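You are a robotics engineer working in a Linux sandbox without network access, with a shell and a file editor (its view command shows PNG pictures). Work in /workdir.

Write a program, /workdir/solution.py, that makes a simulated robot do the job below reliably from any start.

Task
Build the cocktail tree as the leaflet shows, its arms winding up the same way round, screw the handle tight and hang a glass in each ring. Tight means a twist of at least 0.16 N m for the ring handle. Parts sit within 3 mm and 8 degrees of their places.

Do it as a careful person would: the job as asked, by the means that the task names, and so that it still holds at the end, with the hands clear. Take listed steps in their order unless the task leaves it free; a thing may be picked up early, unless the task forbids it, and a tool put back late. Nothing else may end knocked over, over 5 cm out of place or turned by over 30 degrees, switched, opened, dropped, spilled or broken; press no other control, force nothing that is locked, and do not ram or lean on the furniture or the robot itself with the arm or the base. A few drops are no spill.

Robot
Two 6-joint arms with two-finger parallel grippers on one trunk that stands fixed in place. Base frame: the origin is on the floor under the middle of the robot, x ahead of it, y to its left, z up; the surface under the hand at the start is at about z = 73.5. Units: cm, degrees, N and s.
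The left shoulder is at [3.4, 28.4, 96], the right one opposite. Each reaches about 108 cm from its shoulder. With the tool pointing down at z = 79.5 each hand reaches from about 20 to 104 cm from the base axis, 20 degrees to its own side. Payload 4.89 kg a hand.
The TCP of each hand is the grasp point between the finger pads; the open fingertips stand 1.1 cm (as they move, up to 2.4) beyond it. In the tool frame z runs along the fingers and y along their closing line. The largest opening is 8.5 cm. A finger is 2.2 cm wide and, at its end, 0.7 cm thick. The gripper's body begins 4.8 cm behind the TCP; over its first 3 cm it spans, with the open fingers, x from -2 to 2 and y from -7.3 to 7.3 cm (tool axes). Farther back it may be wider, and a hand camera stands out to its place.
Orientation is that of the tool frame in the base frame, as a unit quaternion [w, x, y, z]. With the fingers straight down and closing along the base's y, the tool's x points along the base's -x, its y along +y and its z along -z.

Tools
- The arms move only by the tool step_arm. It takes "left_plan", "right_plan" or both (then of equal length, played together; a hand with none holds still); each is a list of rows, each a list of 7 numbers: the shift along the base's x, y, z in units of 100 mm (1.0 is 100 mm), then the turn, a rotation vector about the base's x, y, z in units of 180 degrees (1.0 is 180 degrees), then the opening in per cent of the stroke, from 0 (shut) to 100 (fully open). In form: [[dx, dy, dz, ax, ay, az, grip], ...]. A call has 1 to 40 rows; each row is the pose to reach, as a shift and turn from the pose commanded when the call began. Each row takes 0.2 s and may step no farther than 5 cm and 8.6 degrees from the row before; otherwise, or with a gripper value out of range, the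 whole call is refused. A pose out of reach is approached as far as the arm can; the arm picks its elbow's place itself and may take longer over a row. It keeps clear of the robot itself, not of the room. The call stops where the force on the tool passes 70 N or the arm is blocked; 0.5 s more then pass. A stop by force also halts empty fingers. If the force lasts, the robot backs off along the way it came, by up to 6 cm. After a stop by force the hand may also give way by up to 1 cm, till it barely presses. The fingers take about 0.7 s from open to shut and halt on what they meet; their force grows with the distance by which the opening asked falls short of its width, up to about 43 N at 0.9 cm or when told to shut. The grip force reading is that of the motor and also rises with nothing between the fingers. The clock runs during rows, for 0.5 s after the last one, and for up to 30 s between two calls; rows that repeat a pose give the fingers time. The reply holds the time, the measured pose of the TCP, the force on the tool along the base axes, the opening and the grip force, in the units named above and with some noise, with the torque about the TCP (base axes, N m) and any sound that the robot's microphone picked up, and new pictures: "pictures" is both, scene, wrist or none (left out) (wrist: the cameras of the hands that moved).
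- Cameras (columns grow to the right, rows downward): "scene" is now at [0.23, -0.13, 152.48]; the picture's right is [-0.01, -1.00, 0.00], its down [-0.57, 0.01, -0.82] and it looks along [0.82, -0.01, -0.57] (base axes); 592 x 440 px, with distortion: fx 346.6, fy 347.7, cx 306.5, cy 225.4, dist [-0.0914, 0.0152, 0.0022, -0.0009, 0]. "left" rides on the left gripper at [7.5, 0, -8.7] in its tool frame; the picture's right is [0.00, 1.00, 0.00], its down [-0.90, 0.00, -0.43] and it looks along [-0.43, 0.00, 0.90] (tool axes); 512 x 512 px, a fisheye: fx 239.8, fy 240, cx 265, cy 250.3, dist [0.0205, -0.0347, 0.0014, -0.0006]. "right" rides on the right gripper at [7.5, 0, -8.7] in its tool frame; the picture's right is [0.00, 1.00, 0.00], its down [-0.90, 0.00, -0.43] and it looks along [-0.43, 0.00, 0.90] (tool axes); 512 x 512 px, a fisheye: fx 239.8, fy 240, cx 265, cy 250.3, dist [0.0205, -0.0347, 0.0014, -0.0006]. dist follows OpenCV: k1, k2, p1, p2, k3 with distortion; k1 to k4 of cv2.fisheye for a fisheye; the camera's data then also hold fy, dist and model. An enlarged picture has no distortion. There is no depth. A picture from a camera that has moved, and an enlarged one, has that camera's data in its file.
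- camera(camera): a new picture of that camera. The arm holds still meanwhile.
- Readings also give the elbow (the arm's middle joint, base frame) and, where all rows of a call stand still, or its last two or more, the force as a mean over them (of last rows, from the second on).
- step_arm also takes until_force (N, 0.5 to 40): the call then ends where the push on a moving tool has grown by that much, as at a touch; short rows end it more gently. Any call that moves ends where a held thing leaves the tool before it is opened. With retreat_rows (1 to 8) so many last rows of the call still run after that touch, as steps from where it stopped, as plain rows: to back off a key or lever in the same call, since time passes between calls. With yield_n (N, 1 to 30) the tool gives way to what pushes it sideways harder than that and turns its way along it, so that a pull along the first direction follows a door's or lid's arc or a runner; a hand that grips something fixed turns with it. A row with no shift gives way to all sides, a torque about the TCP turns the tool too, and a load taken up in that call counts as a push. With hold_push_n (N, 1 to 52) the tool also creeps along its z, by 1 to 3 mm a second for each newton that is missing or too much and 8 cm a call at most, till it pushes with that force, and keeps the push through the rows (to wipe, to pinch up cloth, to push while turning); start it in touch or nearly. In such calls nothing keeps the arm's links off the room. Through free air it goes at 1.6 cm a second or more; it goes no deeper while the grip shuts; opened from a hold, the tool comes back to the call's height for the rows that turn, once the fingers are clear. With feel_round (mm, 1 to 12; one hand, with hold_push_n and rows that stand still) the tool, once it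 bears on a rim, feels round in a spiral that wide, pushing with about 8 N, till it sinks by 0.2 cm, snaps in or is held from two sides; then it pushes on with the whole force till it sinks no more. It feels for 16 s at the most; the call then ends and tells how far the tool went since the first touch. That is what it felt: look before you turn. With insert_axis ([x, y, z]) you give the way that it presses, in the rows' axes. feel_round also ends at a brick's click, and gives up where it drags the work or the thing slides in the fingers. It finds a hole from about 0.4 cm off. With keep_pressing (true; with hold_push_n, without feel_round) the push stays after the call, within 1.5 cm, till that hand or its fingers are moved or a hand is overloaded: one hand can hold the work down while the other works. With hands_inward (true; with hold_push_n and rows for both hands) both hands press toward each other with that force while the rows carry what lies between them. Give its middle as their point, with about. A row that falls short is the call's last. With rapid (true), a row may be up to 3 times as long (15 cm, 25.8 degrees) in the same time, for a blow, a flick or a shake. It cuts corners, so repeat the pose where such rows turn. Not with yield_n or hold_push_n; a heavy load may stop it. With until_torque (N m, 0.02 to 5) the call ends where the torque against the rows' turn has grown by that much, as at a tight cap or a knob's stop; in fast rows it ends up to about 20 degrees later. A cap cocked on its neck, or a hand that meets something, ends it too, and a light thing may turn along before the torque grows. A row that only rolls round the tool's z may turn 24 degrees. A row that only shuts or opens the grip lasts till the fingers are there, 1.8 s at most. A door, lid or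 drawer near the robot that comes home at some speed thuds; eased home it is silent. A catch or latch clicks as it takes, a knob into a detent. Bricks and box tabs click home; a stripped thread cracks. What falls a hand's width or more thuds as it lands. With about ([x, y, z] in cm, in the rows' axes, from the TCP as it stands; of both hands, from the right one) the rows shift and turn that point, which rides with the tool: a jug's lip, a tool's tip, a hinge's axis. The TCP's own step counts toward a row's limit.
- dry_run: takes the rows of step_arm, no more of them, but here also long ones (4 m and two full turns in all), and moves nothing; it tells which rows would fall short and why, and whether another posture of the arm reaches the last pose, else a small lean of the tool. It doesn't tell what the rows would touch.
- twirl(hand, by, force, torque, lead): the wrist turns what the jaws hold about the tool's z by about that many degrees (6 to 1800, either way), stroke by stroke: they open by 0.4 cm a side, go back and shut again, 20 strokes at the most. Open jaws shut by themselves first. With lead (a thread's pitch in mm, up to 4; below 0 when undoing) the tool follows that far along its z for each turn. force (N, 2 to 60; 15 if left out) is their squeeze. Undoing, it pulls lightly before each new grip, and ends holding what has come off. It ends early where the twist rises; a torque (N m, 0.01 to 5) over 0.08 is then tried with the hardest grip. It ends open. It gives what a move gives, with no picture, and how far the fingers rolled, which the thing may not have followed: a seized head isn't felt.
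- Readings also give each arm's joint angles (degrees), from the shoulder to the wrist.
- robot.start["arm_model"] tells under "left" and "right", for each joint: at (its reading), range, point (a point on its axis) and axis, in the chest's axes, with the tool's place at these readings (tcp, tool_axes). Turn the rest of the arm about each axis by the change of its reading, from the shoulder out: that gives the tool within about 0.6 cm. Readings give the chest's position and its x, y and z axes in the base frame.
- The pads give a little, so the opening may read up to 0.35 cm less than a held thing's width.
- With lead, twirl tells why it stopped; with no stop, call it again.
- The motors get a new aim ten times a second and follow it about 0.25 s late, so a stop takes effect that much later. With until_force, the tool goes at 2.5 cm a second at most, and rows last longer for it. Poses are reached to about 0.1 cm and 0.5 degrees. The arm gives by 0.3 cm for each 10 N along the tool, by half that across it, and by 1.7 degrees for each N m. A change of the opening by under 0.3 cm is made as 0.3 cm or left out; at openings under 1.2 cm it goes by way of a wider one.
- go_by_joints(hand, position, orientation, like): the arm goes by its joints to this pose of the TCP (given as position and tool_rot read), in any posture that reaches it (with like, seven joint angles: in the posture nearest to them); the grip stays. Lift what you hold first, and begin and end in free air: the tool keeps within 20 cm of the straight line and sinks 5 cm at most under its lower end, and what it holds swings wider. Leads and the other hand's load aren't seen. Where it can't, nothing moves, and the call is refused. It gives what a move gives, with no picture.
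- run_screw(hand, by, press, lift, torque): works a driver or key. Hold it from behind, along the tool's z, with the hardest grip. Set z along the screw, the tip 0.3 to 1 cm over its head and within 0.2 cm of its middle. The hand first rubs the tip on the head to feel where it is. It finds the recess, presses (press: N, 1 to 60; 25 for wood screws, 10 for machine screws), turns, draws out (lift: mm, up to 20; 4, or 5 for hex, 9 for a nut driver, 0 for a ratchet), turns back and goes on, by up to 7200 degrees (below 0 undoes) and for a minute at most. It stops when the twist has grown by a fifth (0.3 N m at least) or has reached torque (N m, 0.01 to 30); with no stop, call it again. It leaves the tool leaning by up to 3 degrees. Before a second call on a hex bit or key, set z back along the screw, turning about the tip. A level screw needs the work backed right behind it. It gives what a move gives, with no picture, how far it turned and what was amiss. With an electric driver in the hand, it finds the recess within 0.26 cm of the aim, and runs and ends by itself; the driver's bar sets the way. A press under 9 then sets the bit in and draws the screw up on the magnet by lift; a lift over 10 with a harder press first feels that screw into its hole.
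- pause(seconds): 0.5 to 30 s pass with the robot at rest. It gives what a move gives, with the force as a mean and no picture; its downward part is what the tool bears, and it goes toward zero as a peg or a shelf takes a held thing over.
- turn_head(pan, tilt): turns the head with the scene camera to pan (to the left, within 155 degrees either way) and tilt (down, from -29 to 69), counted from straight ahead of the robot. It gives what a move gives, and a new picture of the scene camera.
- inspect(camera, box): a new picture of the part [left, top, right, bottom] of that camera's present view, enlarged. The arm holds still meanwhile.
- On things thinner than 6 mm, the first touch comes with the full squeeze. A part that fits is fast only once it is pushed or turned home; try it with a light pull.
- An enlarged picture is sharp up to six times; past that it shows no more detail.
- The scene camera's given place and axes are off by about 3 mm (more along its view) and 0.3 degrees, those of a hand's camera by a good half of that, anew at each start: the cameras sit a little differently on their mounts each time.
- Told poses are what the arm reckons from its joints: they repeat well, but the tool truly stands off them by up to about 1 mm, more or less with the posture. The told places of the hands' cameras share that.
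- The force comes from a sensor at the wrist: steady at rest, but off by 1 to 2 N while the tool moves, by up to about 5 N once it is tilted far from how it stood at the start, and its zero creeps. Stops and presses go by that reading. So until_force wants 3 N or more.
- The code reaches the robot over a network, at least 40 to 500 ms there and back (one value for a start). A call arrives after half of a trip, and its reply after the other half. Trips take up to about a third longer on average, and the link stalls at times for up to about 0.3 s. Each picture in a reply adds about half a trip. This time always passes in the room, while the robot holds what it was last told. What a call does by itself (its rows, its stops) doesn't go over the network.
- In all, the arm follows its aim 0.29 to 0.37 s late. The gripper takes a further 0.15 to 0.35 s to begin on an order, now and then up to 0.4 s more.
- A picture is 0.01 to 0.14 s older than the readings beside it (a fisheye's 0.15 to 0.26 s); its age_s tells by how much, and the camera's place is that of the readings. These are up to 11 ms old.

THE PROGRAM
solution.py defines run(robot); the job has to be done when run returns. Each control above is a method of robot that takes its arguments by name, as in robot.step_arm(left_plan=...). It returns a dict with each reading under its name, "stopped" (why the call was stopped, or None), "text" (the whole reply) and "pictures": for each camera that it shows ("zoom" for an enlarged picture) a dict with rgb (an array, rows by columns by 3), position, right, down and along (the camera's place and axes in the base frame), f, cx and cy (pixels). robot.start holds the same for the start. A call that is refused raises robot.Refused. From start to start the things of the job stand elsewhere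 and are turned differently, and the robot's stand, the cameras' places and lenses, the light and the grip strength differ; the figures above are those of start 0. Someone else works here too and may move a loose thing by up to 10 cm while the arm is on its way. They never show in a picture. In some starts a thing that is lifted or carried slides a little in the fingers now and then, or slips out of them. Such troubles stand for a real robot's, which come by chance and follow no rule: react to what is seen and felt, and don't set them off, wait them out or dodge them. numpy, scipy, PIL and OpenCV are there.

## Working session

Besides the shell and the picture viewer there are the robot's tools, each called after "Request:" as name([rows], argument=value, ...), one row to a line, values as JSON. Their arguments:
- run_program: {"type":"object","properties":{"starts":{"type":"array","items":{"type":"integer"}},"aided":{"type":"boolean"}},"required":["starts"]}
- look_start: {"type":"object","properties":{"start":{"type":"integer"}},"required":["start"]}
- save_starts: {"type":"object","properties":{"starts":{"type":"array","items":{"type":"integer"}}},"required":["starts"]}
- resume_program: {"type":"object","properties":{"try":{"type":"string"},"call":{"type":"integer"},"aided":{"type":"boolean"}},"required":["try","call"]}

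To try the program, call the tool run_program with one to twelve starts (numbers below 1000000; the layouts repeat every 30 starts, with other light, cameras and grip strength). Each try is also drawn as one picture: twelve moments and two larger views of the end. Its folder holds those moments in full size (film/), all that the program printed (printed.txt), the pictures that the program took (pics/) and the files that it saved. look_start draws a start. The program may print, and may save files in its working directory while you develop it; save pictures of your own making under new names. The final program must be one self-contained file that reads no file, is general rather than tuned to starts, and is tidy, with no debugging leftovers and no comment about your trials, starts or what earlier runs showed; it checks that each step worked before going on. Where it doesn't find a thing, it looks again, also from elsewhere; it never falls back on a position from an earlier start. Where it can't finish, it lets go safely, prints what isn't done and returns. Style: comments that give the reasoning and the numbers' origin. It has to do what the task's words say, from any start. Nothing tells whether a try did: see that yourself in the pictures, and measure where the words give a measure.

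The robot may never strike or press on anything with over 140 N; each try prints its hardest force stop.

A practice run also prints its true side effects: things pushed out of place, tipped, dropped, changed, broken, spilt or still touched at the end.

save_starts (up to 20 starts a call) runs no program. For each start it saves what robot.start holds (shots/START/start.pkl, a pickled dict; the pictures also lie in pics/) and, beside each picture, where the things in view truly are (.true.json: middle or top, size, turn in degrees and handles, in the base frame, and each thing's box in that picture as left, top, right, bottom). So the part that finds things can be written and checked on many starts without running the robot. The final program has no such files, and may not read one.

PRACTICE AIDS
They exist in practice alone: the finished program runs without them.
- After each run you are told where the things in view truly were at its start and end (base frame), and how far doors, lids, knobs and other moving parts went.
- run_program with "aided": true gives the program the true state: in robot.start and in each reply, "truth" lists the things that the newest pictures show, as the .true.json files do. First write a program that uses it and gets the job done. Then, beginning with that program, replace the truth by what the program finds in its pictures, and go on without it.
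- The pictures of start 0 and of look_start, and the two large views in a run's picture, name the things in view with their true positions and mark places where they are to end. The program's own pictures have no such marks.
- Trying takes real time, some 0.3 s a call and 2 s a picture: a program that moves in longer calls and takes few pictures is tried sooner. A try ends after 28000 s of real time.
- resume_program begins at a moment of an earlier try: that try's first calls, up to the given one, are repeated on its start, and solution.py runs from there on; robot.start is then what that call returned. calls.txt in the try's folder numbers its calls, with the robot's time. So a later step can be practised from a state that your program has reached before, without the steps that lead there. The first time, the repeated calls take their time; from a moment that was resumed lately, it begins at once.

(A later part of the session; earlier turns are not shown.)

```bash
cd /workdir && cat src/4_job.py
```

```text
# ---------------------------------------------------------------------------------------------
# The job

TABLE = 73.5          # as told; the mat's top is then measured
WORKSPACE = np.array([[54.0, -62.0], [104.0, 62.0]])    # the part of the table that the hands reach
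STACK_TOP = BASE_HEIGHT + sum(kind.height for kind in STACK)

# At this lean the camera looks straight down between the fingers, and the whole hand stays at
# least 0.5 cm behind the post, so it can lead a part all the way down.
STACK_LEAN = -52.0
# Steeper leans need less room round the part, but allow only so much of the post to stand over it.
STACK_LEANS = (STACK_LEAN, STUD_TOP), (-42.0, 10.0), (-34.0, 10.0), (-20.0, 5.0)
TABLE_LEANS = 0.0, -20.0, -34.0, STACK_LEAN
# With the camera underneath, it sees a glass's foot past the bowl.
GLASS_LEANS = 0.0, 15.0, 30.0, 45.0
YAWS = np.arange(0.0, 360, 6)

JAW_GAP = 2.2         # the jaws open this much wider than the thing they go round
RING_CLEARED = 6.8    # open so wide, the fingers turn freely round the handle's ring of 4.9
HOVER = 2.5           # the fingertips wait this far over a thing while the camera checks on it
HAND_SPAN = 15.0      # across the open hand's knuckles
LEAST_GAP = 0.5       # between a hand at work and anything else
TOUCH = 4.0           # N; the reading is off by up to 2 while the tool moves
# The tightest fits forgive 0.15 cm, about the cameras' error. After two misses, aim that far aside.
NUDGES = 0.15 * np.array([[0, 0, 0], [0, 0, 0], [1, 0, 0], [-1, 0, 0], [0, 1, 0], [0, -1, 0]])
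# N m. The job asks for 0.16; the rest is room for the reading's noise and the thread's friction.
SEATING_TWIST, FINAL_TWIST = 0.2, 0.27
# Scores in wide pictures. Things score over 0.54, print and wood grain up to 0.5.
NEW_FIND, OLD_FIND = 0.52, 0.46
ATTEMPTS = 6          # at each step

Carry = namedtuple('Carry', 'merit gap hand thing goal lean take_yaw give_yaw')


def stack_places():
    """The parts on the post from the bottom up, in the base's frame, the first arm along its x."""
    parts, height = [], BASE_HEIGHT
    for kind in STACK:
        arms_below = sum(part.kind is ARM for part in parts)
        parts.append(Thing(kind, UP * height, spin(72 * arms_below)))
        height += kind.height
    return parts


def beside_post(poses):
    """From poses over the post, those in which the camera sees past the load down onto the post."""
    # At a lean of -38 the camera is plumb over the load; the post has to be on the camera's side.
    shift = 2.9 * heading(poses[..., 3]) * np.sign(poses[..., 4:] + 38)
    return poses + np.concatenate([shift, 0 * shift[..., :2]], -1)


def tiles(area, z, spacing):
    """The middles of equal tiles, at most `spacing` (x, y) large, that cover an area."""
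    counts = np.ceil((area[1] - area[0]) / spacing).astype(int)
    x, y = (np.linspace(low, high, 2 * count + 1)[1::2] for low, high, count in zip(*area, counts))
    return np.stack(np.meshgrid(x, y, [z]), -1).reshape(-1, 3)


class Job:
    def __init__(self, robot):
        self.robot = robot
        self.hands = Hand(robot, 'left'), Hand(robot, 'right')
        self.screwing_hand = None
        self.mat, self.head_error, self.head_lens = TABLE + 0.5, np.zeros(3), None
        self.area = None                   # the part of the table that is known to be free of clutter
        self.on_mat = None                 # the part of it that is sure to be on the mat
        self.base, self.built = None, []   # built parts are given in the base's frame
        self.loose, self.doubted = [], []  # doubted: seen from the head, but not from close by

    # -- What is where ------------------------------------------------------------------------

    @property
    def tree(self):
        return [self.base] + [self.on_tree(part) for part in self.built] if self.base else []

    def on_tree(self, part):
        return part.carried(self.base.place, self.base.rot)

    def room(self, *without, tree=True):
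        things = [thing for thing in self.loose if thing not in without]
        return Room(things + (self.tree if tree else []), self.mat, self.area)

    def head_look(self, point, radius, others=()):
        lens = self.head_lens
        local = np.array([lens['right'], lens['down'], lens['along']]) @ (point - lens['position'])
        return Picture(enlarge(self.robot, 'scene', lens, local, radius), self.head_error, others)

    def hand_looks(self, area):
        """Pictures of an area from high over its left and its right half."""
        middle, pictures = np.r_[area.mean(0), self.mat], []
        for hand in self.hands:
            # At this lean the fingers are out of the camera's view of the table.
            hand.travel(np.r_[middle + [-10, 22 * hand.outward, 38], 0, 15], self.room())
            pictures += [hand.look(tile, 19) for tile in tiles(area, self.mat + 3, 26)
                         if (tile - middle)[1] * hand.outward > -15]
            self.rest(hand)
        return pictures

    def missing(self):
        return Counter(KIT + [BASE]) - Counter(thing.kind.standing for thing in self.tree + self.loose)

    def note(self, things):
        """Take note of those things that are still missing."""
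        for thing in things:
            if not self.missing()[thing.kind.standing] or crowded(thing, self.loose):
                continue
            if thing.kind is BASE:
                self.base = thing
            else:
                self.loose.append(thing)
            # Things stand free, so the room between them and 4 cm round them holds nothing else.
            # Beside a fallen thing the knuckles need 7; they come from above, past low clutter.
            margin = np.array([4, 7 if isinstance(thing.kind, Fallen) else 4])
            points = np.vstack([thing.skin[:, :2] - margin, thing.skin[:, :2] + margin,
                                *([] if self.area is None else self.area)])
            self.area = np.array([points.min(0), points.max(0)])

    def survey(self):
        """Find the base, if it is not yet known, and all that is not yet on the tree."""
        def seek(pictures, area):
            for picture in pictures:
                picture.others = self.tree + self.loose
            return take_stock(pictures, self.missing(), area, self.mat, NEW_FIND)

        def seen_again(thing):
            # The head camera is off by up to 0.8 cm at the mat's ends.
            return settle(min(pictures, key=lambda picture: picture.off_centre(thing.middle)), thing, 0.9)

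        near = WORKSPACE if self.area is None else self.area
        # Nothing is moved by more than 10 cm, of which the area's margin already covers 4.
        wide = np.clip(near + [[-6], [6]], *WORKSPACE)
        # A picture is 48 cm wide; they overlap by an arm's length, so each thing is whole in one.
        pictures = [self.head_look(tile, 24, self.tree) for tile in tiles(wide, self.mat + 3, [50, 35])]
        last_seen, self.loose = [(thing, seen_again(thing)) for thing in self.loose], []
        self.note(seen for _, seen in last_seen if seen.score > OLD_FIND)
        self.note(thing for thing in seek(pictures, near) if not crowded(thing, self.doubted))
        # What the tree hides is taken to be where it was.
        self.note(thing for thing, seen in last_seen if seen.score > 0.9 * UNSEEN)
        if self.area is None:
            raise Setback('nothing of the kit is to be seen')
        if self.missing():
            self.note(seek(self.hand_looks(wide), wide))
        if self.missing():
            print('not seen:', ', '.join(kind.name for kind in self.missing().elements()))

    def get_bearings(self):
        for hand in self.hands:
            hand.go(hand.pose + RISE * max(0, self.mat + 32 - hand.pose[2]), hand.rest, pace=FAST)
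        # From the head, the middle of the hands' reach on the table lies 42 degrees down.
        self.head_lens = self.robot.turn_head(pan=0, tilt=42)['pictures']['scene']
        self.survey()
        if not self.base:
            raise Setback('the base is not to be seen')
        # The mat reaches at least 2 cm beyond the kit, so to 2 cm inside the area.
        self.on_mat = self.area + [[2], [-2]]

    def calibrate(self, hand):
        """Measure one flat part from all round: the differences tell how the camera is mounted."""
        flat = [thing for thing in self.loose if thing.kind in (ARM, SPACER, COLLAR)]
        room = self.room()

        def views(thing):
            plane = bearing(thing.place - hand.shoulder)
            poses = np.array([[0, 0, 0, plane + yaw, lean] for yaw, lean in
                              ((0, 10), (0, 35), (90, 0), (-90, 0), (140, STACK_LEAN), (-140, STACK_LEAN))], float)
            # From 18 cm, about as far as the camera is from things at work.
            poses[:, :3] = thing.middle - attitude(poses) @ (hand.camera_place + 18 * hand.camera_axes[2])
            return poses[hand.clearance(poses, room, hand.opening) > 2]

        thing = max(flat, key=lambda thing: len(views(thing)) - 0.05 * level_distance(thing.place, hand.shoulder))
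        rows, places, seen = [], [], thing
        for pose in sorted(map(hand.unwound, views(thing)), key=lambda pose: abs(pose[3] - 1)):
            hand.travel(pose, room)
            seen, picture = hand.measure(seen, 1.0 if rows else 2.5, rise=0.6 if rows else 1.0)
            if seen.score < 0.5:
                raise Setback(f'the {thing.kind.name} is not where it was')
            # Distance comes from apparent size alone, so it counts less than direction.
            sight = unit(seen.middle - picture.eye)
            weight = np.eye(3) - 0.6 * np.outer(sight, sight)
            rows.append(weight @ np.c_[np.eye(3), -hand.rot])
            places.append(weight @ seen.middle)
        solution = np.linalg.lstsq(np.vstack(rows), np.concatenate(places))[0]
        misfit = np.abs(np.vstack(rows) @ solution - np.concatenate(places)).max()
        if len(rows) < 3 or misfit > 0.25:
            raise Setback(f'the {hand.side} camera\'s views disagree')
        hand.mount_error = hand.mount_error + solution[3:]
        # The same part tells the mat's height and by how much the head camera is off.
        shift = solution[:3] - thing.middle
        self.mat, self.head_error = self.mat + shift[2], self.head_error + shift
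        self.base, *self.loose = (other.shifted(shift) for other in (self.base, *self.loose))
        self.rest(hand)

    def find_tree(self, reach):
        """Fit the whole tree to a head picture, when it may have been shifted or turned."""
        parts = [part for part in self.built if part.kind in STACK]
        solids = BASE.solids + [Fitted(solid, part) for part in parts for solid in part.kind.solids]
        kind = Kind('tree', solids, period=360 * any(part.kind is ARM for part in parts))
        tree = Thing(kind, self.base.place, self.base.rot)
        picture = self.head_look(tree.middle, kind.size + reach, self.loose)
        tree = search(picture, tree, reach, 0.5, np.arange(-36, 37, 4) if kind.period else (0,))
        tree = refine([picture], tree, 0.4)
        if tree.score < 0.3:
            raise Setback('the tree is not to be seen')
        # Within the head camera's error, the last close look is the better measure.
        moved, turned = level_distance(tree.place, self.base.place) > 0.6, abs(wrap(tree.yaw - self.base.yaw)) > 2
        self.base = Thing(BASE, (tree if moved else self.base).place, (tree if turned else self.base).rot)

    def find_post(self, hand, reach=0.7, turn=8.0):
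        """Measure the post's end with a hand's camera, and so the base's place and turn."""
        end, top = POST_END, self.built[-1] if self.built else None
        if top and top.place[2] + top.kind.height > POST_TOP:
            # The top part covers the post's taper, and shows its place just as well.
            end = Kind('post', [STUD, Fitted(top.kind.solids[0], top)], period=72 * (top.kind is ARM))
        seen, _ = hand.measure(Thing(end, self.base.place, self.base.rot), reach, turn,
                               others=[hand.held] if hand.load else [])
        if seen.score < 0.35:
            raise Setback('the post is not where it was')
        self.base = Thing(BASE, seen.place, seen.rot)

    def check_load(self, hand):
        """Measure where the load sits in the fingers now."""
        expected = hand.held
        seen, picture = hand.measure(expected, 1.1, rise=0.6, tilt=3)
        if seen.score < 0.3:
            raise Setback(f'the {seen.kind.name} is not where it should be in the fingers')
        # It was upright when taken, and a tilt under 1.5 degrees is within the picture's error.
        if seen.rot[:, 2] @ expected.rot[:, 2] > np.cos(np.radians(1.5)):
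            rot = spin(seen.yaw - expected.yaw) @ expected.rot
            steady = refine([picture], Thing(seen.kind.detail, seen.middle - rot @ seen.kind.middle, rot), 0.1, rise=0.3)
            seen = Thing(seen.kind, steady.place, steady.rot)
        if seen.kind is GLASS:
            # The foot is what has to pass the ring, and it hangs 10 cm from the fingers.
            seen.place = refine([picture], Thing(FOOT, seen.place, seen.rot), 0.1).place
        hand.load = seen.seen_from(hand.place, hand.rot)

    # -- Taking and giving --------------------------------------------------------------------

    def rest(self, hand):
        hand.travel(hand.rest, self.room())

    def plan(self, things, goal, lift, leans, hands=None, on_post=False):
        """A roomy way to take one of the things and lower it by `lift` onto the goal, if there is one.

        The leans are trusted to keep a hand clear of the tree while it works on the post. To right
        a fallen thing, the hand swings from its lean to the opposite one.
        """
        def gaps(hand, thing, lean, room, lift, aside=False):
            rises = np.linspace(0, lift, 2 + int(lift / 4))[:, None, None] * RISE
            poses = grip_poses(thing, thing.yaw + YAWS, lean) + rises
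            if aside:
                poses = np.vstack([poses, beside_post(poses[-1:])])
            gap = hand.clearance(poses.reshape(-1, 5), room, thing.kind.width + JAW_GAP).reshape(len(poses), -1).min(0)
            # Leave room to correct the yaw and the place by a little.
            spare, roll, _, _ = hand.posture(poses)
            return np.minimum.reduce([gap, 2 * spare.min(0) - 1, (ROLL_LIMIT - 4 - np.abs(roll).max(0)) / 3]), roll[0]

        def carries(thing):
            kind, righting = thing.kind, thing.kind is not goal.kind
            room, goal_room = self.room(thing, tree=kind is not BASE), self.room(thing, tree=not on_post)
            for hand, lean in itertools.product(hands or self.hands, leans):
                take, take_roll = gaps(hand, thing, lean, room, kind.bite + HOVER)
                if kind is HANDLE or isinstance(kind, Fallen):
                    take[YAWS % 180 != 0] = -9             # with its ring or its length between the fingers
< truncated lines 265-389 >
...t, leans):
            return False
        for spot in self.free_spots(kind, thing):
            carry = suits(spot) and self.plan([thing], spot, lift, leans)
            if carry:
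                self.take(carry)
                self.put_down(carry.hand, spot, None if kind.period == 360 else carry.give_yaw)
                return True
        return False

    def stand_up(self, fallen):
        """Right a fallen thing, or else lay it where that can be done. Tells whether there is a way."""
        inside = fallen.kind.inside

        def righting(thing, least_gap=1.0):
            carries = (self.plan([thing], spot, spot.kind.bite + HOVER, (-inside.tilt / 2, inside.tilt / 2))
                       for spot in itertools.islice(self.free_spots(inside.kind, thing), 4))
            return next((carry for carry in carries if carry and carry.gap >= least_gap), None)

        carry = righting(fallen, LEAST_GAP)
        if not carry:
            return self.relay(fallen, righting)
        self.take(carry)
        hand = carry.hand
        hand.load, hand.source = inside.carried(hand.load.place, hand.load.rot), (carry.goal, carry.give_yaw)
        self.put_down(hand, *hand.source)
        self.loose[-1].kind = fallen.kind.standing
        return True

    def make_room(self, thing):
        """Move a neighbour away from a thing, and clear of the tree's arms. Tells whether one can be."""
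        def distance(other):
            return Room([thing], self.mat, self.area).nearest.query(other.skin)[0].min()

        def suits(spot):
            return distance(spot) > HAND_SPAN and level_distance(spot.place, self.base.place) > ARM_LENGTH + 8

        near = [other for other in self.loose if other is not thing and distance(other) < HAND_SPAN]
        return any(self.relay(other, suits) for other in sorted(near, key=distance))

    def fetch(self, goal, lift, leans, hands=None, on_post=False):
        """Find a thing of the goal's kind and take it in a grip that can lower it onto the goal."""
        def suits(spot):
            carry = self.plan([spot], goal, lift, leans, hands, on_post)
            return carry and carry.gap > 1

        for _ in range(8):
            self.clear_hands()
            self.survey()
            things = [thing for thing in self.loose if thing.kind.standing is goal.kind]
            upright = [thing for thing in things if thing.kind is goal.kind]
            carry = self.plan(upright, goal, lift, leans, hands, on_post)
            if carry:
                self.take(carry)
                return carry
            # What has fallen or been pushed into a corner comes last, when there is most room.
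            if not (any(self.relay(thing, suits) if thing in upright else self.stand_up(thing) for thing in things)
                    or any(map(self.make_room, things))):
                break
        raise Setback(f'there is no {goal.kind.name} that a hand can bring to its place')

    # -- The steps ----------------------------------------------------------------------------

    def draw_base_near(self):
        """Screwing needs the hand upright over the post; bring the base just within that reach."""
        hand = self.screwing_hand = min(self.hands, key=lambda hand: level_distance(self.base.place, hand.shoulder))
        homeward = unit((hand.shoulder - self.base.place) * [1, 1, 0])
        shifts = np.arange(0, 15, 0.1)[:, None] * homeward
        top = grip_poses(Thing(HANDLE, self.base.place + UP * (STUD_TOP + 0.8)), 0, 0)
        # With 2.3 cm of reach to spare there, the hands also get to the far rings.
        shift = shifts[np.argmax(hand.posture(top + np.c_[shifts, 0 * shifts[:, :2]])[0] > 2.3)]

        def carry_to(goal):
            carry = self.plan([self.base], goal, 1, [STACK_LEAN], [hand], on_post=True)
            if not carry:
                raise Setback('the hand cannot get at the post')
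            return carry

        carry = carry_to(self.base.shifted(shift))
        hand.opening = BASE.width + JAW_GAP
        # From here the camera looks straight down on the post.
        view = grip_poses(self.base, carry.take_yaw, STACK_LEAN) + (BASE.bite + HOVER) * RISE
        view[:3] -= 2.5 * heading(carry.take_yaw)
        hand.travel(view, self.room())
        self.find_post(hand, reach=1.5, turn=36)
        # The first arm takes the post's side that is nearest to the robot. Turned square to the robot
        # (by 25 degrees at most), it leaves the two far rings well to the left and right of the post.
        askew = wrap(self.base.yaw - 180, 72)
        self.base.rot = spin(180 + askew)
        goal = Thing(BASE, self.base.place + shift, spin(180 + askew - np.clip(askew, -25, 25)))
        pose = grip_poses(self.base, carry_to(goal).take_yaw, STACK_LEAN)
        hand.travel(pose + (BASE.bite + HOVER) * RISE, self.room())
        self.grip(hand, self.base, pose)
        try:
            # The arm gives 0.3 cm under the base's kilogram.
            hand.go(pose + RISE, hand.pose_for(goal) + RISE, pace=SLOW)
            self.lower(hand, goal, force=7)
        finally:
            self.base = Thing(BASE, [*hand.held.place[:2], self.mat], goal.rot)
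            self.release(hand)

    def bring_over_post(self, hand, part, yaw, nudge):
        """Line the load up just over the stud, by one look at both. Returns its place on the tree."""
        lift = (STUD_TOP + 0.7 - part.place[2]) * RISE
        hand.travel(beside_post(hand.pose_for(self.on_tree(part), yaw) + lift), self.room())
        self.check_load(hand)
        self.find_post(hand)
        goal = self.on_tree(part).shifted(spin(hand.pose[3]) @ nudge)
        hand.go(hand.pose_for(goal, yaw) + lift, pace=SLOW)
        return goal

    def thread(self, part):
        """Put the next part on the post and lead it down to its seat."""
        kind = part.kind
        leans = [lean for lean, most in STACK_LEANS if STUD_TOP - part.place[2] - kind.height < most]
        carry = self.fetch(self.on_tree(part), STUD_TOP + 0.7 - part.place[2], leans, on_post=True)
        hand, yaw = carry.hand, None if kind is ARM else carry.give_yaw
        for nudge in NUDGES:
            if self.seats(hand, self.bring_over_post(hand, part, yaw, nudge), yaw, force=7, slack=0.3):
                break
        else:
            raise Setback(f'the {kind.name} does not go down the post')
        self.built.append(part)
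        self.release(hand)

    def start_handle(self):
        """Stand the handle on the stud and turn it till the thread holds it."""
        part = Thing(HANDLE, UP * STACK_TOP)
        hand = self.fetch(self.on_tree(part), STUD_TOP + 0.7 - STACK_TOP, [0], [self.screwing_hand], True).hand
        # Wound back so far, the wrist has room for three quarters of a turn.
        yaw = hand.posture(grip_poses(self.on_tree(part), 0, 0))[2] + 160
        for nudge in NUDGES:
            goal = self.bring_over_post(hand, part, yaw, nudge)
            over, hanging = hand.pose, hand.reading('wrist_force')[2]
            # The thread begins 0.85 cm over the seat; on the stud's tip the handle stays 1.45 over it.
            if self.seats(hand, goal.shifted(0.7 * UP), yaw, force=5, slack=0.4):
                # The arm gives 0.03 cm a newton: a push of 6 N for the first turn, then a light pull.
                hand.go(hand.pose - 0.2 * RISE)
                for _ in range(2):
                    hand.roll(-135, 5, about=(hand.held.place - hand.place).tolist())
                hand.go(hand.pose + 0.35 * RISE)
                if hand.reading('wrist_force')[2] < hanging - 2.5:
                    break
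                hand.go(hand.pose + RISE, over)
        else:
            raise Setback('the handle does not catch the thread')
        hand.go(hand.pose - 0.2 * RISE)
        self.built.append(Thing(HANDLE, UP * (hand.held.place[2] - self.mat), spin(hand.pose[3] - self.base.yaw)))
        hand.load = None
        hand.set_opening(RING_CLEARED)

    def turn_handle(self, angle, step, torque):
        """One grip and clockwise turn of the handle. Tells whether the twist grew to `torque`."""
        hand, handle = self.screwing_hand, self.on_tree(self.built[-1])
        pose = grip_poses(handle, handle.yaw, 0)
        plane = hand.posture(pose)[2]
        # The ring looks the same after half a turn; this choice leaves the wrist room for the stroke.
        middle = plane + angle / 2 - 20 * (angle < 180)
        pose[3] = middle + wrap(pose[3] - middle, 180)
        if level_distance(hand.place, pose[:3]) > 1:
            hand.opening = RING_CLEARED
            hand.travel(pose, self.room())
        hand.take_measured_pose()
        hand.go(pose)
        hand.set_opening(0)
        if abs(hand.reading('width') - HANDLE.width) > 0.4:
            hand.set_opening(RING_CLEARED)
            raise Setback('the fingers missed the handle')
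        height = hand.place[2]
        stopped = hand.roll(-angle, step, until_torque=torque)
        # The handle draws the hand down with it.
        self.built[-1] = Thing(HANDLE, self.built[-1].place + UP * (hand.place[2] - height),
                               spin(hand.pose[3] - self.base.yaw))
        hand.set_opening(RING_CLEARED)
        return bool(stopped) and 'torque' in stopped

    def steady_base(self, hand):
        """Press the shut fingers on the marble, so that the tree cannot turn with the handle."""
        marble, room = Kind('marble', BASE.solids[:1]), self.room()
        # From under the rings, 5 cm from the post: well inside the base's foot, so it cannot tip.
        poses = np.array([grip_poses(Thing(marble, self.base.place + 5 * heading(yaw)), yaw, lean)
                          for yaw in YAWS for lean in (-42, STACK_LEAN)])
        merit = (np.minimum(hand.clearance(poses + 2 * RISE, room, 0), 1.5)
                 - 0.005 * np.abs(wrap(poses[:, 3] - bearing(hand.shoulder - self.base.place))))
        pose = poses[merit.argmax()]
        hand.set_opening(0)
        hand.travel(pose + 2 * RISE, room)
        free = hand.reading('wrist_force')[2]
        hand.move(pose - 0.5 * RISE, pace=SLOW, until_force=TOUCH)
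        hand.go(hand.pose - 0.35 * RISE)    # the arm gives way to that with about 15 N
        if hand.reading('wrist_force')[2] < free + 5:
            raise Setback('the fingers do not bear on the base')

    def tighten_handle(self):
        helper, = set(self.hands) - {self.screwing_hand}
        try:
            self.steady_base(helper)
            # It has 0.85 cm to go, at 0.08 cm a half turn. A slow stroke confirms that it has seated.
            if not any(self.turn_handle(180, 6, SEATING_TWIST) and self.turn_handle(60, 2, FINAL_TWIST)
                       for _ in range(16)):
                raise Setback('the handle does not come tight')
        finally:
            helper.go(helper.pose + 2.5 * RISE)
        self.screwing_hand.take_measured_pose()
        self.clear_hands()
        self.find_tree(reach=2)

    def hang_glass(self, arm):
        """Pass a glass's foot through the arm's ring and lower it till its bowl rests there."""
        ring = self.on_tree(Thing(RING, arm.world(ARM_RING.centre)))
        drop, lift = UP * (RING_HEIGHT - GLASS_DROP), GLASS_DROP + 1.5
        carry = self.fetch(Thing(GLASS, ring.place + drop), lift, GLASS_LEANS)
        hand, yaw = carry.hand, carry.give_yaw
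        for nudge in NUDGES:
            hand.travel(hand.pose_for(Thing(GLASS, ring.place + drop), yaw) + lift * RISE, self.room())
            self.check_load(hand)
            ring, _ = hand.measure(ring, 1.2, rise=0.2)
            if ring.score < 0.4:
                raise Setback('the ring is not where it was')
            goal = Thing(GLASS, ring.place + drop + spin(yaw) @ nudge)
            hand.go(hand.pose_for(goal, yaw) + lift * RISE, pace=SLOW)
            if self.seats(hand, goal, yaw, TOUCH, slack=0.6):
                break
        else:
            raise Setback('the glass does not go into its ring')
        self.built.append(goal.seen_from(self.base.place, self.base.rot))
        self.release(hand)
        if hand.measure(goal, 0.7, rise=0.3, tilt=5)[0].score < 0.25:
            self.built.pop()
            raise Setback('the glass does not hang in its ring')

    # -- The whole ----------------------------------------------------------------------------

    def clear_hands(self):
        """Put back what a hand still holds, and bring both to rest."""
        for hand in self.hands:
            if hand.load:
                hand.set_opening(hand.opening)    # time for emptied fingers to shut
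            if hand.load and not hand.grips:
                print(f'the {hand.load.kind.name} has slipped out of the fingers')
                self.loose.append(hand.source[0])    # the best guess until the next look
                self.release(hand)
            if hand.load:
                self.put_down(hand, *hand.source)
            if np.abs(hand.pose - hand.rest).max() > 1:
                self.rest(hand)

    def attempt(self, step, *arguments):
        """Whether a step gets done. After a setback the hands are cleared and it is begun anew."""
        for count in range(ATTEMPTS):
            try:
                if count and self.base:
                    self.clear_hands()
                    self.find_tree(reach=10)
                    self.survey()
                step(*arguments)
                return True
            except (Setback, self.robot.Refused) as setback:
                print(f'setback: {setback}')
        return False

    def let_go(self):
        """Stand what is still held on whatever is under it, and draw back."""
        for hand in self.hands:
            if hand.load:
                hand.move(hand.pose - RISE * (hand.held.place[2] - TABLE), pace=SLOW, until_force=TOUCH)
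                self.release(hand)
        self.clear_hands()

    def build(self):
        parts = stack_places()
        steps = [('find the kit', self.get_bearings)]
        steps += [(f'check the {hand.side} camera', self.calibrate, hand) for hand in self.hands]
        steps += [('bring the base within reach', self.draw_base_near)]
        steps += [(f'put on a {part.kind.name}', self.thread, part) for part in parts]
        steps += [('start the handle', self.start_handle), ('tighten the handle', self.tighten_handle)]
        # From the lowest ring up, so that no glass stands over the ring being filled.
        steps += [('hang a glass', self.hang_glass, part) for part in parts if part.kind is ARM]
        steps += [('clear the hands', self.clear_hands)]
        while steps and self.attempt(*steps[0][1:]):
            steps.pop(0)
        if steps:
            if not self.attempt(self.clear_hands):
                self.attempt(self.let_go)
            print('not done:', '; '.join(step[0] for step in steps))
        else:
            print('the tree is built, its handle is tight and all five glasses hang')


def run(robot):
    Job(robot).build()
```

```bash
cd /workdir && cat src/3_motion.py
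```

```text
# ---------------------------------------------------------------------------------------------
# Motion. A pose is [x, y, z, yaw, lean]. The fingers always close along a level line, square to
# the yaw. At lean 0 they point down; a positive lean swings their tips towards the yaw and puts
# the hand's camera underneath, a negative one swings them away and puts the camera on top.

RISE = np.array([0.0, 0.0, 1.0, 0.0, 0.0])
POSE_WEIGHTS = np.array([1, 1, 1, 0.3, 0.3])    # a degree swings the wrist by about 0.3 cm

# The arms' measures, as robot.start['arm_model'] gives them.
SHOULDER = np.array([6.0, 42.0, 0.0])     # where the first two joints' axes meet, from the chest
UPPER_ARM, FOREARM, WRIST_OFFSET, WRIST_LINK, TOOL_LENGTH = 42.5, 39.2, 13.4, 10.0, 24.2
ROLL_LIMIT = 171.0    # the last joint stops at 175
LINK_RADIUS = 5.0     # generous for the forearm and the wrist's housings
STROKE = 8.5
PAD_HALF_WIDTH = 1.1

FAST, STEADY, SLOW = 4.5, 2.5, 0.8        # cm a row
# Allowed for clutter round the kit. Behind it stands the leaflet, 23 high; beside it a tray, 10 high.
CLUTTER_BEHIND, CLUTTER_BESIDE = 25.0, 13.0


def attitude(pose):
    """Rotation matrices of poses; their columns are the tool's axes."""
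    yaw, lean = pose[..., 3], np.radians(pose[..., 4:])
    along, across = heading(yaw) * np.sin(lean) - UP * np.cos(lean), heading(yaw + 90)
    return np.stack([np.cross(across, along), across, along], -1)


def finger_reach(width):
    """How far the fingertips stand beyond the TCP: they swing on links 5.7 long."""
    return np.sqrt(5.7 ** 2 - (width / 2 - 0.55) ** 2) - 3.27


def hand_boxes(width):
    """Low and high corners of boxes, in the tool's frame, that cover the hand's +y half."""
    half, tip = width / 2, finger_reach(width)
    boxes = np.array([[-1.1, half, tip - 3.8, 1.1, half + 0.9, tip],                  # pad
                      [-1.4, half, tip - 5.8, 1.4, half + 3.3, tip - 3.7],            # finger's root
                      [-2.0, half, -4.8, 2.0, half + 1.6, max(tip - 4.0, -4.8)],      # its inner link
                      [-2.0, 0.0, -9.8, 2.0, min(half + 4.6, 7.3), -4.8],             # knuckles
                      [-3.8, 0.0, -15.0, 3.8, 3.8, -8.0],                             # body
                      [-5.5, 0.0, -11.7, 10.0, 1.7, -8.0]])                           # camera's bracket
    return boxes[:, :3], boxes[:, 3:]


def grip_poses(thing, yaws, lean):
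    """Poses that take an upright thing from these yaws.

    A leaning pad dips with one corner; that corner goes beside the thing's axis, so the pads
    bear on it along an upright line even where it is only 1 cm high.
    """
    yaws, kind, slant = np.asarray(yaws, float), thing.kind, np.radians(lean)
    tip, corner = finger_reach(kind.width), PAD_HALF_WIDTH * np.clip(lean / 35, -1, 1)
    ahead = tip * np.sin(slant) - corner * np.cos(slant)
    dip = tip * np.cos(slant) + PAD_HALF_WIDTH * abs(np.sin(slant))
    places = thing.place + UP * (kind.height - kind.bite + dip) - ahead * heading(yaws)
    return np.concatenate([places, yaws[..., None], np.full_like(yaws, lean)[..., None]], -1)


def fill_in(corners, pace):
    """Poses along straight legs, at most `pace` cm and 7 degrees apart (a row allows 8.6)."""
    legs = []
    for a, b in itertools.pairwise(corners):
        count = max(np.linalg.norm((b - a)[:3]) / pace, np.linalg.norm((b - a)[3:]) / 7, 1)
        legs.append(np.linspace(a, b, 1 + int(np.ceil(count)))[1:])
    return legs


class Room:
    """What a hand keeps clear of: known things, the table, and unknown clutter round the kit."""

    def __init__(self, things, mat, free_area):
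        self.points = np.vstack([thing.skin for thing in things] + [np.zeros(3)])
        self.nearest, self.mat, (self.low, self.high) = cKDTree(self.points), mat, free_area

    def over_clutter(self, points):
        x, y, z = np.moveaxis(points, -1, 0)
        behind = np.maximum(self.high[0] - x, z - self.mat - CLUTTER_BEHIND)
        beside = np.maximum(np.minimum(self.high[1] - y, y - self.low[1]), z - self.mat - CLUTTER_BESIDE)
        return np.minimum(behind, beside)

    def clearance(self, points):
        return np.minimum.reduce([self.nearest.query(points, distance_upper_bound=10)[0],
                                  points[..., 2] - self.mat, self.over_clutter(points)])


def enlarge(robot, name, lens, local, radius):
    """Enlarged picture of a ball about a point, which is given in the camera's frame."""
    size = np.array(lens['rgb'].shape[1::-1])
    off_axis = np.hypot(*local[:2]) + 1e-9
    angle = np.arctan2(off_axis, local[2])
    if lens.get('model') == 'fisheye':
        spread, stretch = angle, 1.0
    else:
        spread, stretch = np.tan(angle), 1 / np.cos(angle)
    spread *= 1 + lens['dist'][0] * spread ** 2 + lens['dist'][1] * spread ** 4
    # Past six times an enlargement shows no more detail.
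    share = np.clip(2 * lens['f'] * stretch * radius / np.linalg.norm(local) / size[0], 1 / 6, 0.9)
    half = share * size / 2
    middle = np.clip([lens['cx'], lens['cy']] + lens['f'] * spread * local[:2] / off_axis, half, size - half)
    box = [int(v) for v in (*(middle - half), *(middle + half))]
    return robot.inspect(camera=name, box=box)['pictures']['zoom']


class Hand:
    """One arm with its gripper and camera. `load` is what it holds, in the tool's frame."""

    def __init__(self, robot, side):
        self.robot, self.side, self.reply = robot, side, robot.start
        self.outward = 1 if side == 'left' else -1
        self.shoulder = robot.start['chest position'] + SHOULDER * [1, self.outward, 1]
        # In front of the shoulder and to the side: out of the head camera's view of the table.
        self.rest = np.r_[self.shoulder + [42, 14 * self.outward, 8], 0, 0]
        self.load, self.source, self.opening = None, None, STROKE
        self.take_measured_pose()
        self.lens = robot.start['pictures'][side]
        self.camera_place = (self.lens['position'] - self.place) @ self.rot
        self.camera_axes = np.array([self.lens[axis] for axis in ('right', 'down', 'along')]) @ self.rot
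        self.mount_error = np.zeros(3)

    def reading(self, name):
        return np.asarray(self.reply[f'{self.side}_{name}'])

    @property
    def place(self):
        return self.reading('position')

    @property
    def rot(self):
        return Rotation.from_quat(np.roll(self.reading('tool_rot'), -1)).as_matrix()

    @property
    def held(self):
        """The load, where it is in the room."""
        return self.load.carried(self.place, self.rot)

    @property
    def width(self):
        return self.load.kind.width if self.load else self.opening

    @property
    def grips(self):
        """Whether the fingers are held apart by the load; they may read 0.35 under its width."""
        return self.load.kind.least_width - 0.45 < self.reading('width') < self.load.kind.width + 0.25

    def take_measured_pose(self):
        rot = self.rot
        self.aim = self.place, rot
        yaw = bearing(rot[:, 1]) - 90
        lean = np.degrees(np.arctan2(rot[:, 2] @ heading(yaw), -rot[2, 2]))
        self.pose = self.unwound(np.r_[self.place, yaw, lean])

    def posture(self, poses):
        """For poses: the arm's spare reach, the last joint's roll, the bearing of the arm's plane,
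        and points along its forearm and wrist."""
        _, across, along = np.moveaxis(attitude(poses), -1, 0)
        wrist = poses[..., :3] - TOOL_LENGTH * along
        x, y, _ = np.moveaxis(wrist - self.shoulder, -1, 0)
        aside = np.arcsin(np.minimum(WRIST_OFFSET / np.hypot(x, y), 1))
        plane = np.degrees(np.arctan2(y, x) + self.outward * aside)
        forward, normal = heading(plane), heading(plane + 90)
        link = unit(np.cross(along, normal))
        roll = np.degrees(np.arctan2(-(across * link).sum(-1), (across * np.cross(link, along)).sum(-1)))
        joint = wrist - WRIST_LINK * link
        end = joint + self.outward * WRIST_OFFSET * normal
        span = np.linalg.norm(end - self.shoulder, axis=-1)
        bend = np.arccos(np.clip((UPPER_ARM ** 2 + span ** 2 - FOREARM ** 2) / (2 * UPPER_ARM * span), -1, 1))
        slope = (np.arcsin((end - self.shoulder)[..., 2] / span) + bend)[..., None]
        elbow = self.shoulder + UPPER_ARM * (forward * np.cos(slope) + UP * np.sin(slope))
        links = [(end, elbow, np.linspace(0, 0.6, 7)), (end, joint, np.linspace(-0.15, 1, 5)),
                 (joint, wrist, np.linspace(-0.3, 1, 5)), (wrist, poses[..., :3], np.linspace(-0.12, 0.3, 4))]
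        points = np.stack([a + (b - a) * share for a, b, shares in links for share in shares], -2)
        return UPPER_ARM + FOREARM - span, roll, plane, points

    def unwound(self, pose):
        """The pose with its yaw counted as the last joint counts it, which cannot turn past its stop."""
        _, roll, plane, _ = self.posture(pose)
        return np.r_[pose[:3], plane + roll + wrap(pose[3] - plane - roll), pose[4]]

    def clearance(self, poses, room, width, load=None):
        """Least gap to the room at each pose, up to 4 cm; negative where the arm cannot get there."""
        spare, roll, _, links = self.posture(poses)
        gaps = np.full(len(poses), -9.0)
        good = (spare > 0.3) & (np.abs(roll) < ROLL_LIMIT)
        if not good.any():
            return gaps
        places, rots = poses[good, :3], attitude(poses[good])
        low, high = hand_boxes(width)

        def in_room(points):
            return places[:, None] + points @ rots.transpose(0, 2, 1)

        corners = np.array([[(x, y, z) for x in (a[0], b[0]) for y in (-b[1], b[1]) for z in (a[2], b[2])]
                            for a, b in zip(low, high)])
        gap = np.minimum.reduce([room.clearance(links[good]).min(1) - LINK_RADIUS,
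                                 room.over_clutter(in_room(np.vstack(corners))).min(1),
                                 in_room(np.vstack(corners[3:]))[..., 2].min(1) - room.mat])
        if load is not None:
            gap = np.minimum(gap, room.clearance(in_room(load.skin[::2])).min(1))
        # The boxes lie within 12 cm of a point 7 cm behind the TCP.
        pairs = cKDTree(places - 7 * rots[..., 2]).sparse_distance_matrix(room.nearest, 16, output_type='ndarray')
        local = np.einsum('ni,nij->nj', room.points[pairs['j']] - places[pairs['i']], rots[pairs['i']])
        local[:, 1] = np.abs(local[:, 1])
        outside = np.maximum(np.maximum(low - local[:, None], local[:, None] - high), 0)
        np.minimum.at(gap, pairs['i'], np.linalg.norm(outside, axis=2).min(1))
        gaps[good] = np.minimum(gap, 4.0)
        return gaps

    def route(self, goal, room):
        """Corners of a clear way: ways grow from both ends until two meet, then corners are cut."""
        ends = np.array([self.unwound(self.pose), self.unwound(goal)])
        snug = np.maximum(self.clearance(ends, room, self.width, self.load), 0)

        def advance(a, b):
            """The farthest pose on the straight leg from a to b to which all is clear, and if that is b."""
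            leg = np.vstack([a, *fill_in([a, b], 2.0)])
            # The way may be as tight as its ends where it leaves them, but widens to 2.5 cm. It
            # also climbs, to pass over whatever someone may have moved since the last look.
            away = np.linalg.norm(leg[1:, None, :3] - ends[:, :3], axis=2)
            wanted = np.clip((snug - 0.3 + 0.12 * away).min(1), 0.0, 2.5)
            floor = np.minimum((ends[:, 2] + 0.8 * (away - leeway)).min(1), room.mat + 20)
            # A jump of the roll means that the wrist would flip on the way.
            clear = ((self.clearance(leg[1:], room, self.width, self.load) >= wanted) & (leg[1:, 2] > floor)
                     & (np.abs(np.diff(self.posture(leg)[1])) < 30))
            return leg[np.append(~clear, True).argmax()], clear.all()

        def grow(ways, target):
            tips = np.array([way[-1] for way in ways])
            way = ways[np.linalg.norm((tips - target) * POSE_WEIGHTS, axis=1).argmin()]
            tip, arrived = advance(way[-1], target)
            ways.append(way + [tip])
            return arrived

        def straighten(way):
            poses, corners = np.vstack([way[0], *fill_in(way, 5.0)]), [0]
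            while corners[-1] < len(poses) - 1:
                here = corners[-1]
                corners.append(next((k for k in range(len(poses) - 1, here, -1) if advance(poses[here], poses[k])[1]),
                                    here + 1))
            return list(poses[corners])

        dice, trees = np.random.default_rng(0), ([[ends[0]]], [[ends[1]]])
        for count in range(1500):
            leeway = 4 + count / 50    # where it cannot climb at once, it may begin to later
            between = ends[0] + (ends[1] - ends[0]) * np.clip(dice.uniform(-0.5, 1.5), 0, 1)
            aside = dice.uniform([-45, -35, -5, -60, -25], [10, 35, 35, 60, 25]) * dice.random() ** 0.5
            target = between + aside
            target[4] = np.clip(target[4], -55, 50)    # flatter than this, the wrist's joints may line up
            grow(trees[count % 2], target)
            if grow(trees[1 - count % 2], trees[count % 2][-1][-1]):
                return straighten(straighten(trees[1][-1] + trees[0][-1][::-1])[::-1])[1:]
        raise Setback(f'the {self.side} hand finds no clear way')

    def play(self, poses, **options):
        """Run through close-set poses. Returns why the robot stopped early, if it did."""
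        while len(poses):
            place, rot = self.aim
            turns = Rotation.from_matrix(attitude(poses[:40]) @ rot.T).as_rotvec() / np.pi
            # A rotation vector is unambiguous only below half a turn.
            count = np.append(np.linalg.norm(turns, axis=1) > 0.9, True).argmax()
            rows = np.c_[(poses[:count, :3] - place) / 10, turns[:count], np.full(count, 100 * self.opening / STROKE)]
            self.reply = self.robot.step_arm(**{f'{self.side}_plan': rows.tolist()}, **options)
            if self.reply['stopped']:
                self.take_measured_pose()
                return self.reply['stopped']
            # Rows count from the commanded pose, which is never told. Reckon it from the rows, and
            # blend in the measured pose: fully where they differ by more than the arm's 0.1 cm.
            self.pose, poses = poses[count - 1], poses[count:]
            place, rot = self.pose[:3], attitude(self.pose)
            shift, turn = self.place - place, Rotation.from_matrix(self.rot @ rot.T).as_rotvec()
            trust = 1.0 if np.linalg.norm(shift) > 0.12 or np.linalg.norm(turn) > 0.012 else 0.3
            self.aim = place + trust * shift, Rotation.from_rotvec(trust * turn).as_matrix() @ rot
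        return None

    def move(self, *corners, pace=STEADY, **options):
        """Go straight from corner to corner, halting at each, as the arm follows 0.35 s late."""
        legs = fill_in([self.pose, *map(self.unwound, corners)], pace)
        halts = [np.vstack([leg, leg[-1], leg[-1]]) for leg in legs[:-1]]
        return self.play(np.vstack(halts + legs[-1:]), **options)

    def go(self, *corners, pace=STEADY):
        """A move that nothing should stop."""
        stopped = corners and self.move(*corners, pace=pace)
        if stopped:
            raise Setback(f'the {self.side} hand was stopped: {stopped}')

    def travel(self, goal, room):
        """Go round whatever is in the way, and halt long enough for a sharp picture."""
        self.go(*self.route(goal, room), goal, pace=FAST if self.load is None else STEADY)

    def roll(self, angle, step, **options):
        """Turn the upright tool on the spot, by at most 40 rows of `step` degrees."""
        rows = np.zeros((int(np.ceil(abs(angle) / step)), 7))
        rows[:, 5], rows[:, 6] = np.linspace(0, angle / 180, len(rows) + 1)[1:], 100 * self.opening / STROKE
        self.reply = self.robot.step_arm(**{f'{self.side}_plan': rows.tolist()}, **options)
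        self.take_measured_pose()
        return self.reply['stopped']

    def set_opening(self, width):
        self.opening = float(np.clip(width, 0, STROKE))
        self.play(np.array([self.pose, self.pose]))

    def pose_for(self, goal, yaw=None):
        """The pose that stands the load upright at the goal's place, and at its yaw if none is given."""
        axis = self.load.rot[:, 2]
        pose = np.array([0, 0, 0, 0, np.degrees(np.arctan2(-axis[0], -axis[2]))])
        pose[3] = goal.yaw - bearing(attitude(pose) @ self.load.rot[:, 0]) if yaw is None else yaw
        pose[:3] = goal.place - attitude(pose) @ self.load.place
        return pose

    def hides(self, points, eye):
        """Which points the hand's own camera cannot see for the fingers."""
        low, high = (corners[:-1] for corners in hand_boxes(self.reading('width') + 0.2))
        start, ends = (eye - self.place) @ self.rot, (points - self.place) @ self.rot
        ends[:, 1] = np.abs(ends[:, 1])
        # Where, from the eye (0) to the point (1), a sight line crosses each pair of a box's faces.
        crossings = (np.array([low, high])[:, None] - start) / (ends - start + 1e-9)[:, None]
        return (crossings.min(0).max(2) < np.minimum(crossings.max(0).min(2), 1)).any(1)

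    def look(self, point, radius, others=()):
        local = self.camera_axes @ ((point - self.place) @ self.rot - self.camera_place)
        shot = enlarge(self.robot, self.side, self.lens, local, radius)
        return Picture(shot, self.rot @ self.mount_error, others)

    def measure(self, thing, reach, turn=6.0, rise=0.0, tilt=0.0, others=()):
        """The thing as a close-up shows it, and that picture."""
        detail = Thing(thing.kind.detail, thing.place, thing.rot)
        picture = self.look(detail.middle, detail.kind.size + reach, [self, *others])
        seen = locate(picture, detail, reach, turn, rise, tilt)
        return Thing(thing.kind, seen.place, seen.rot, seen.score), picture
```

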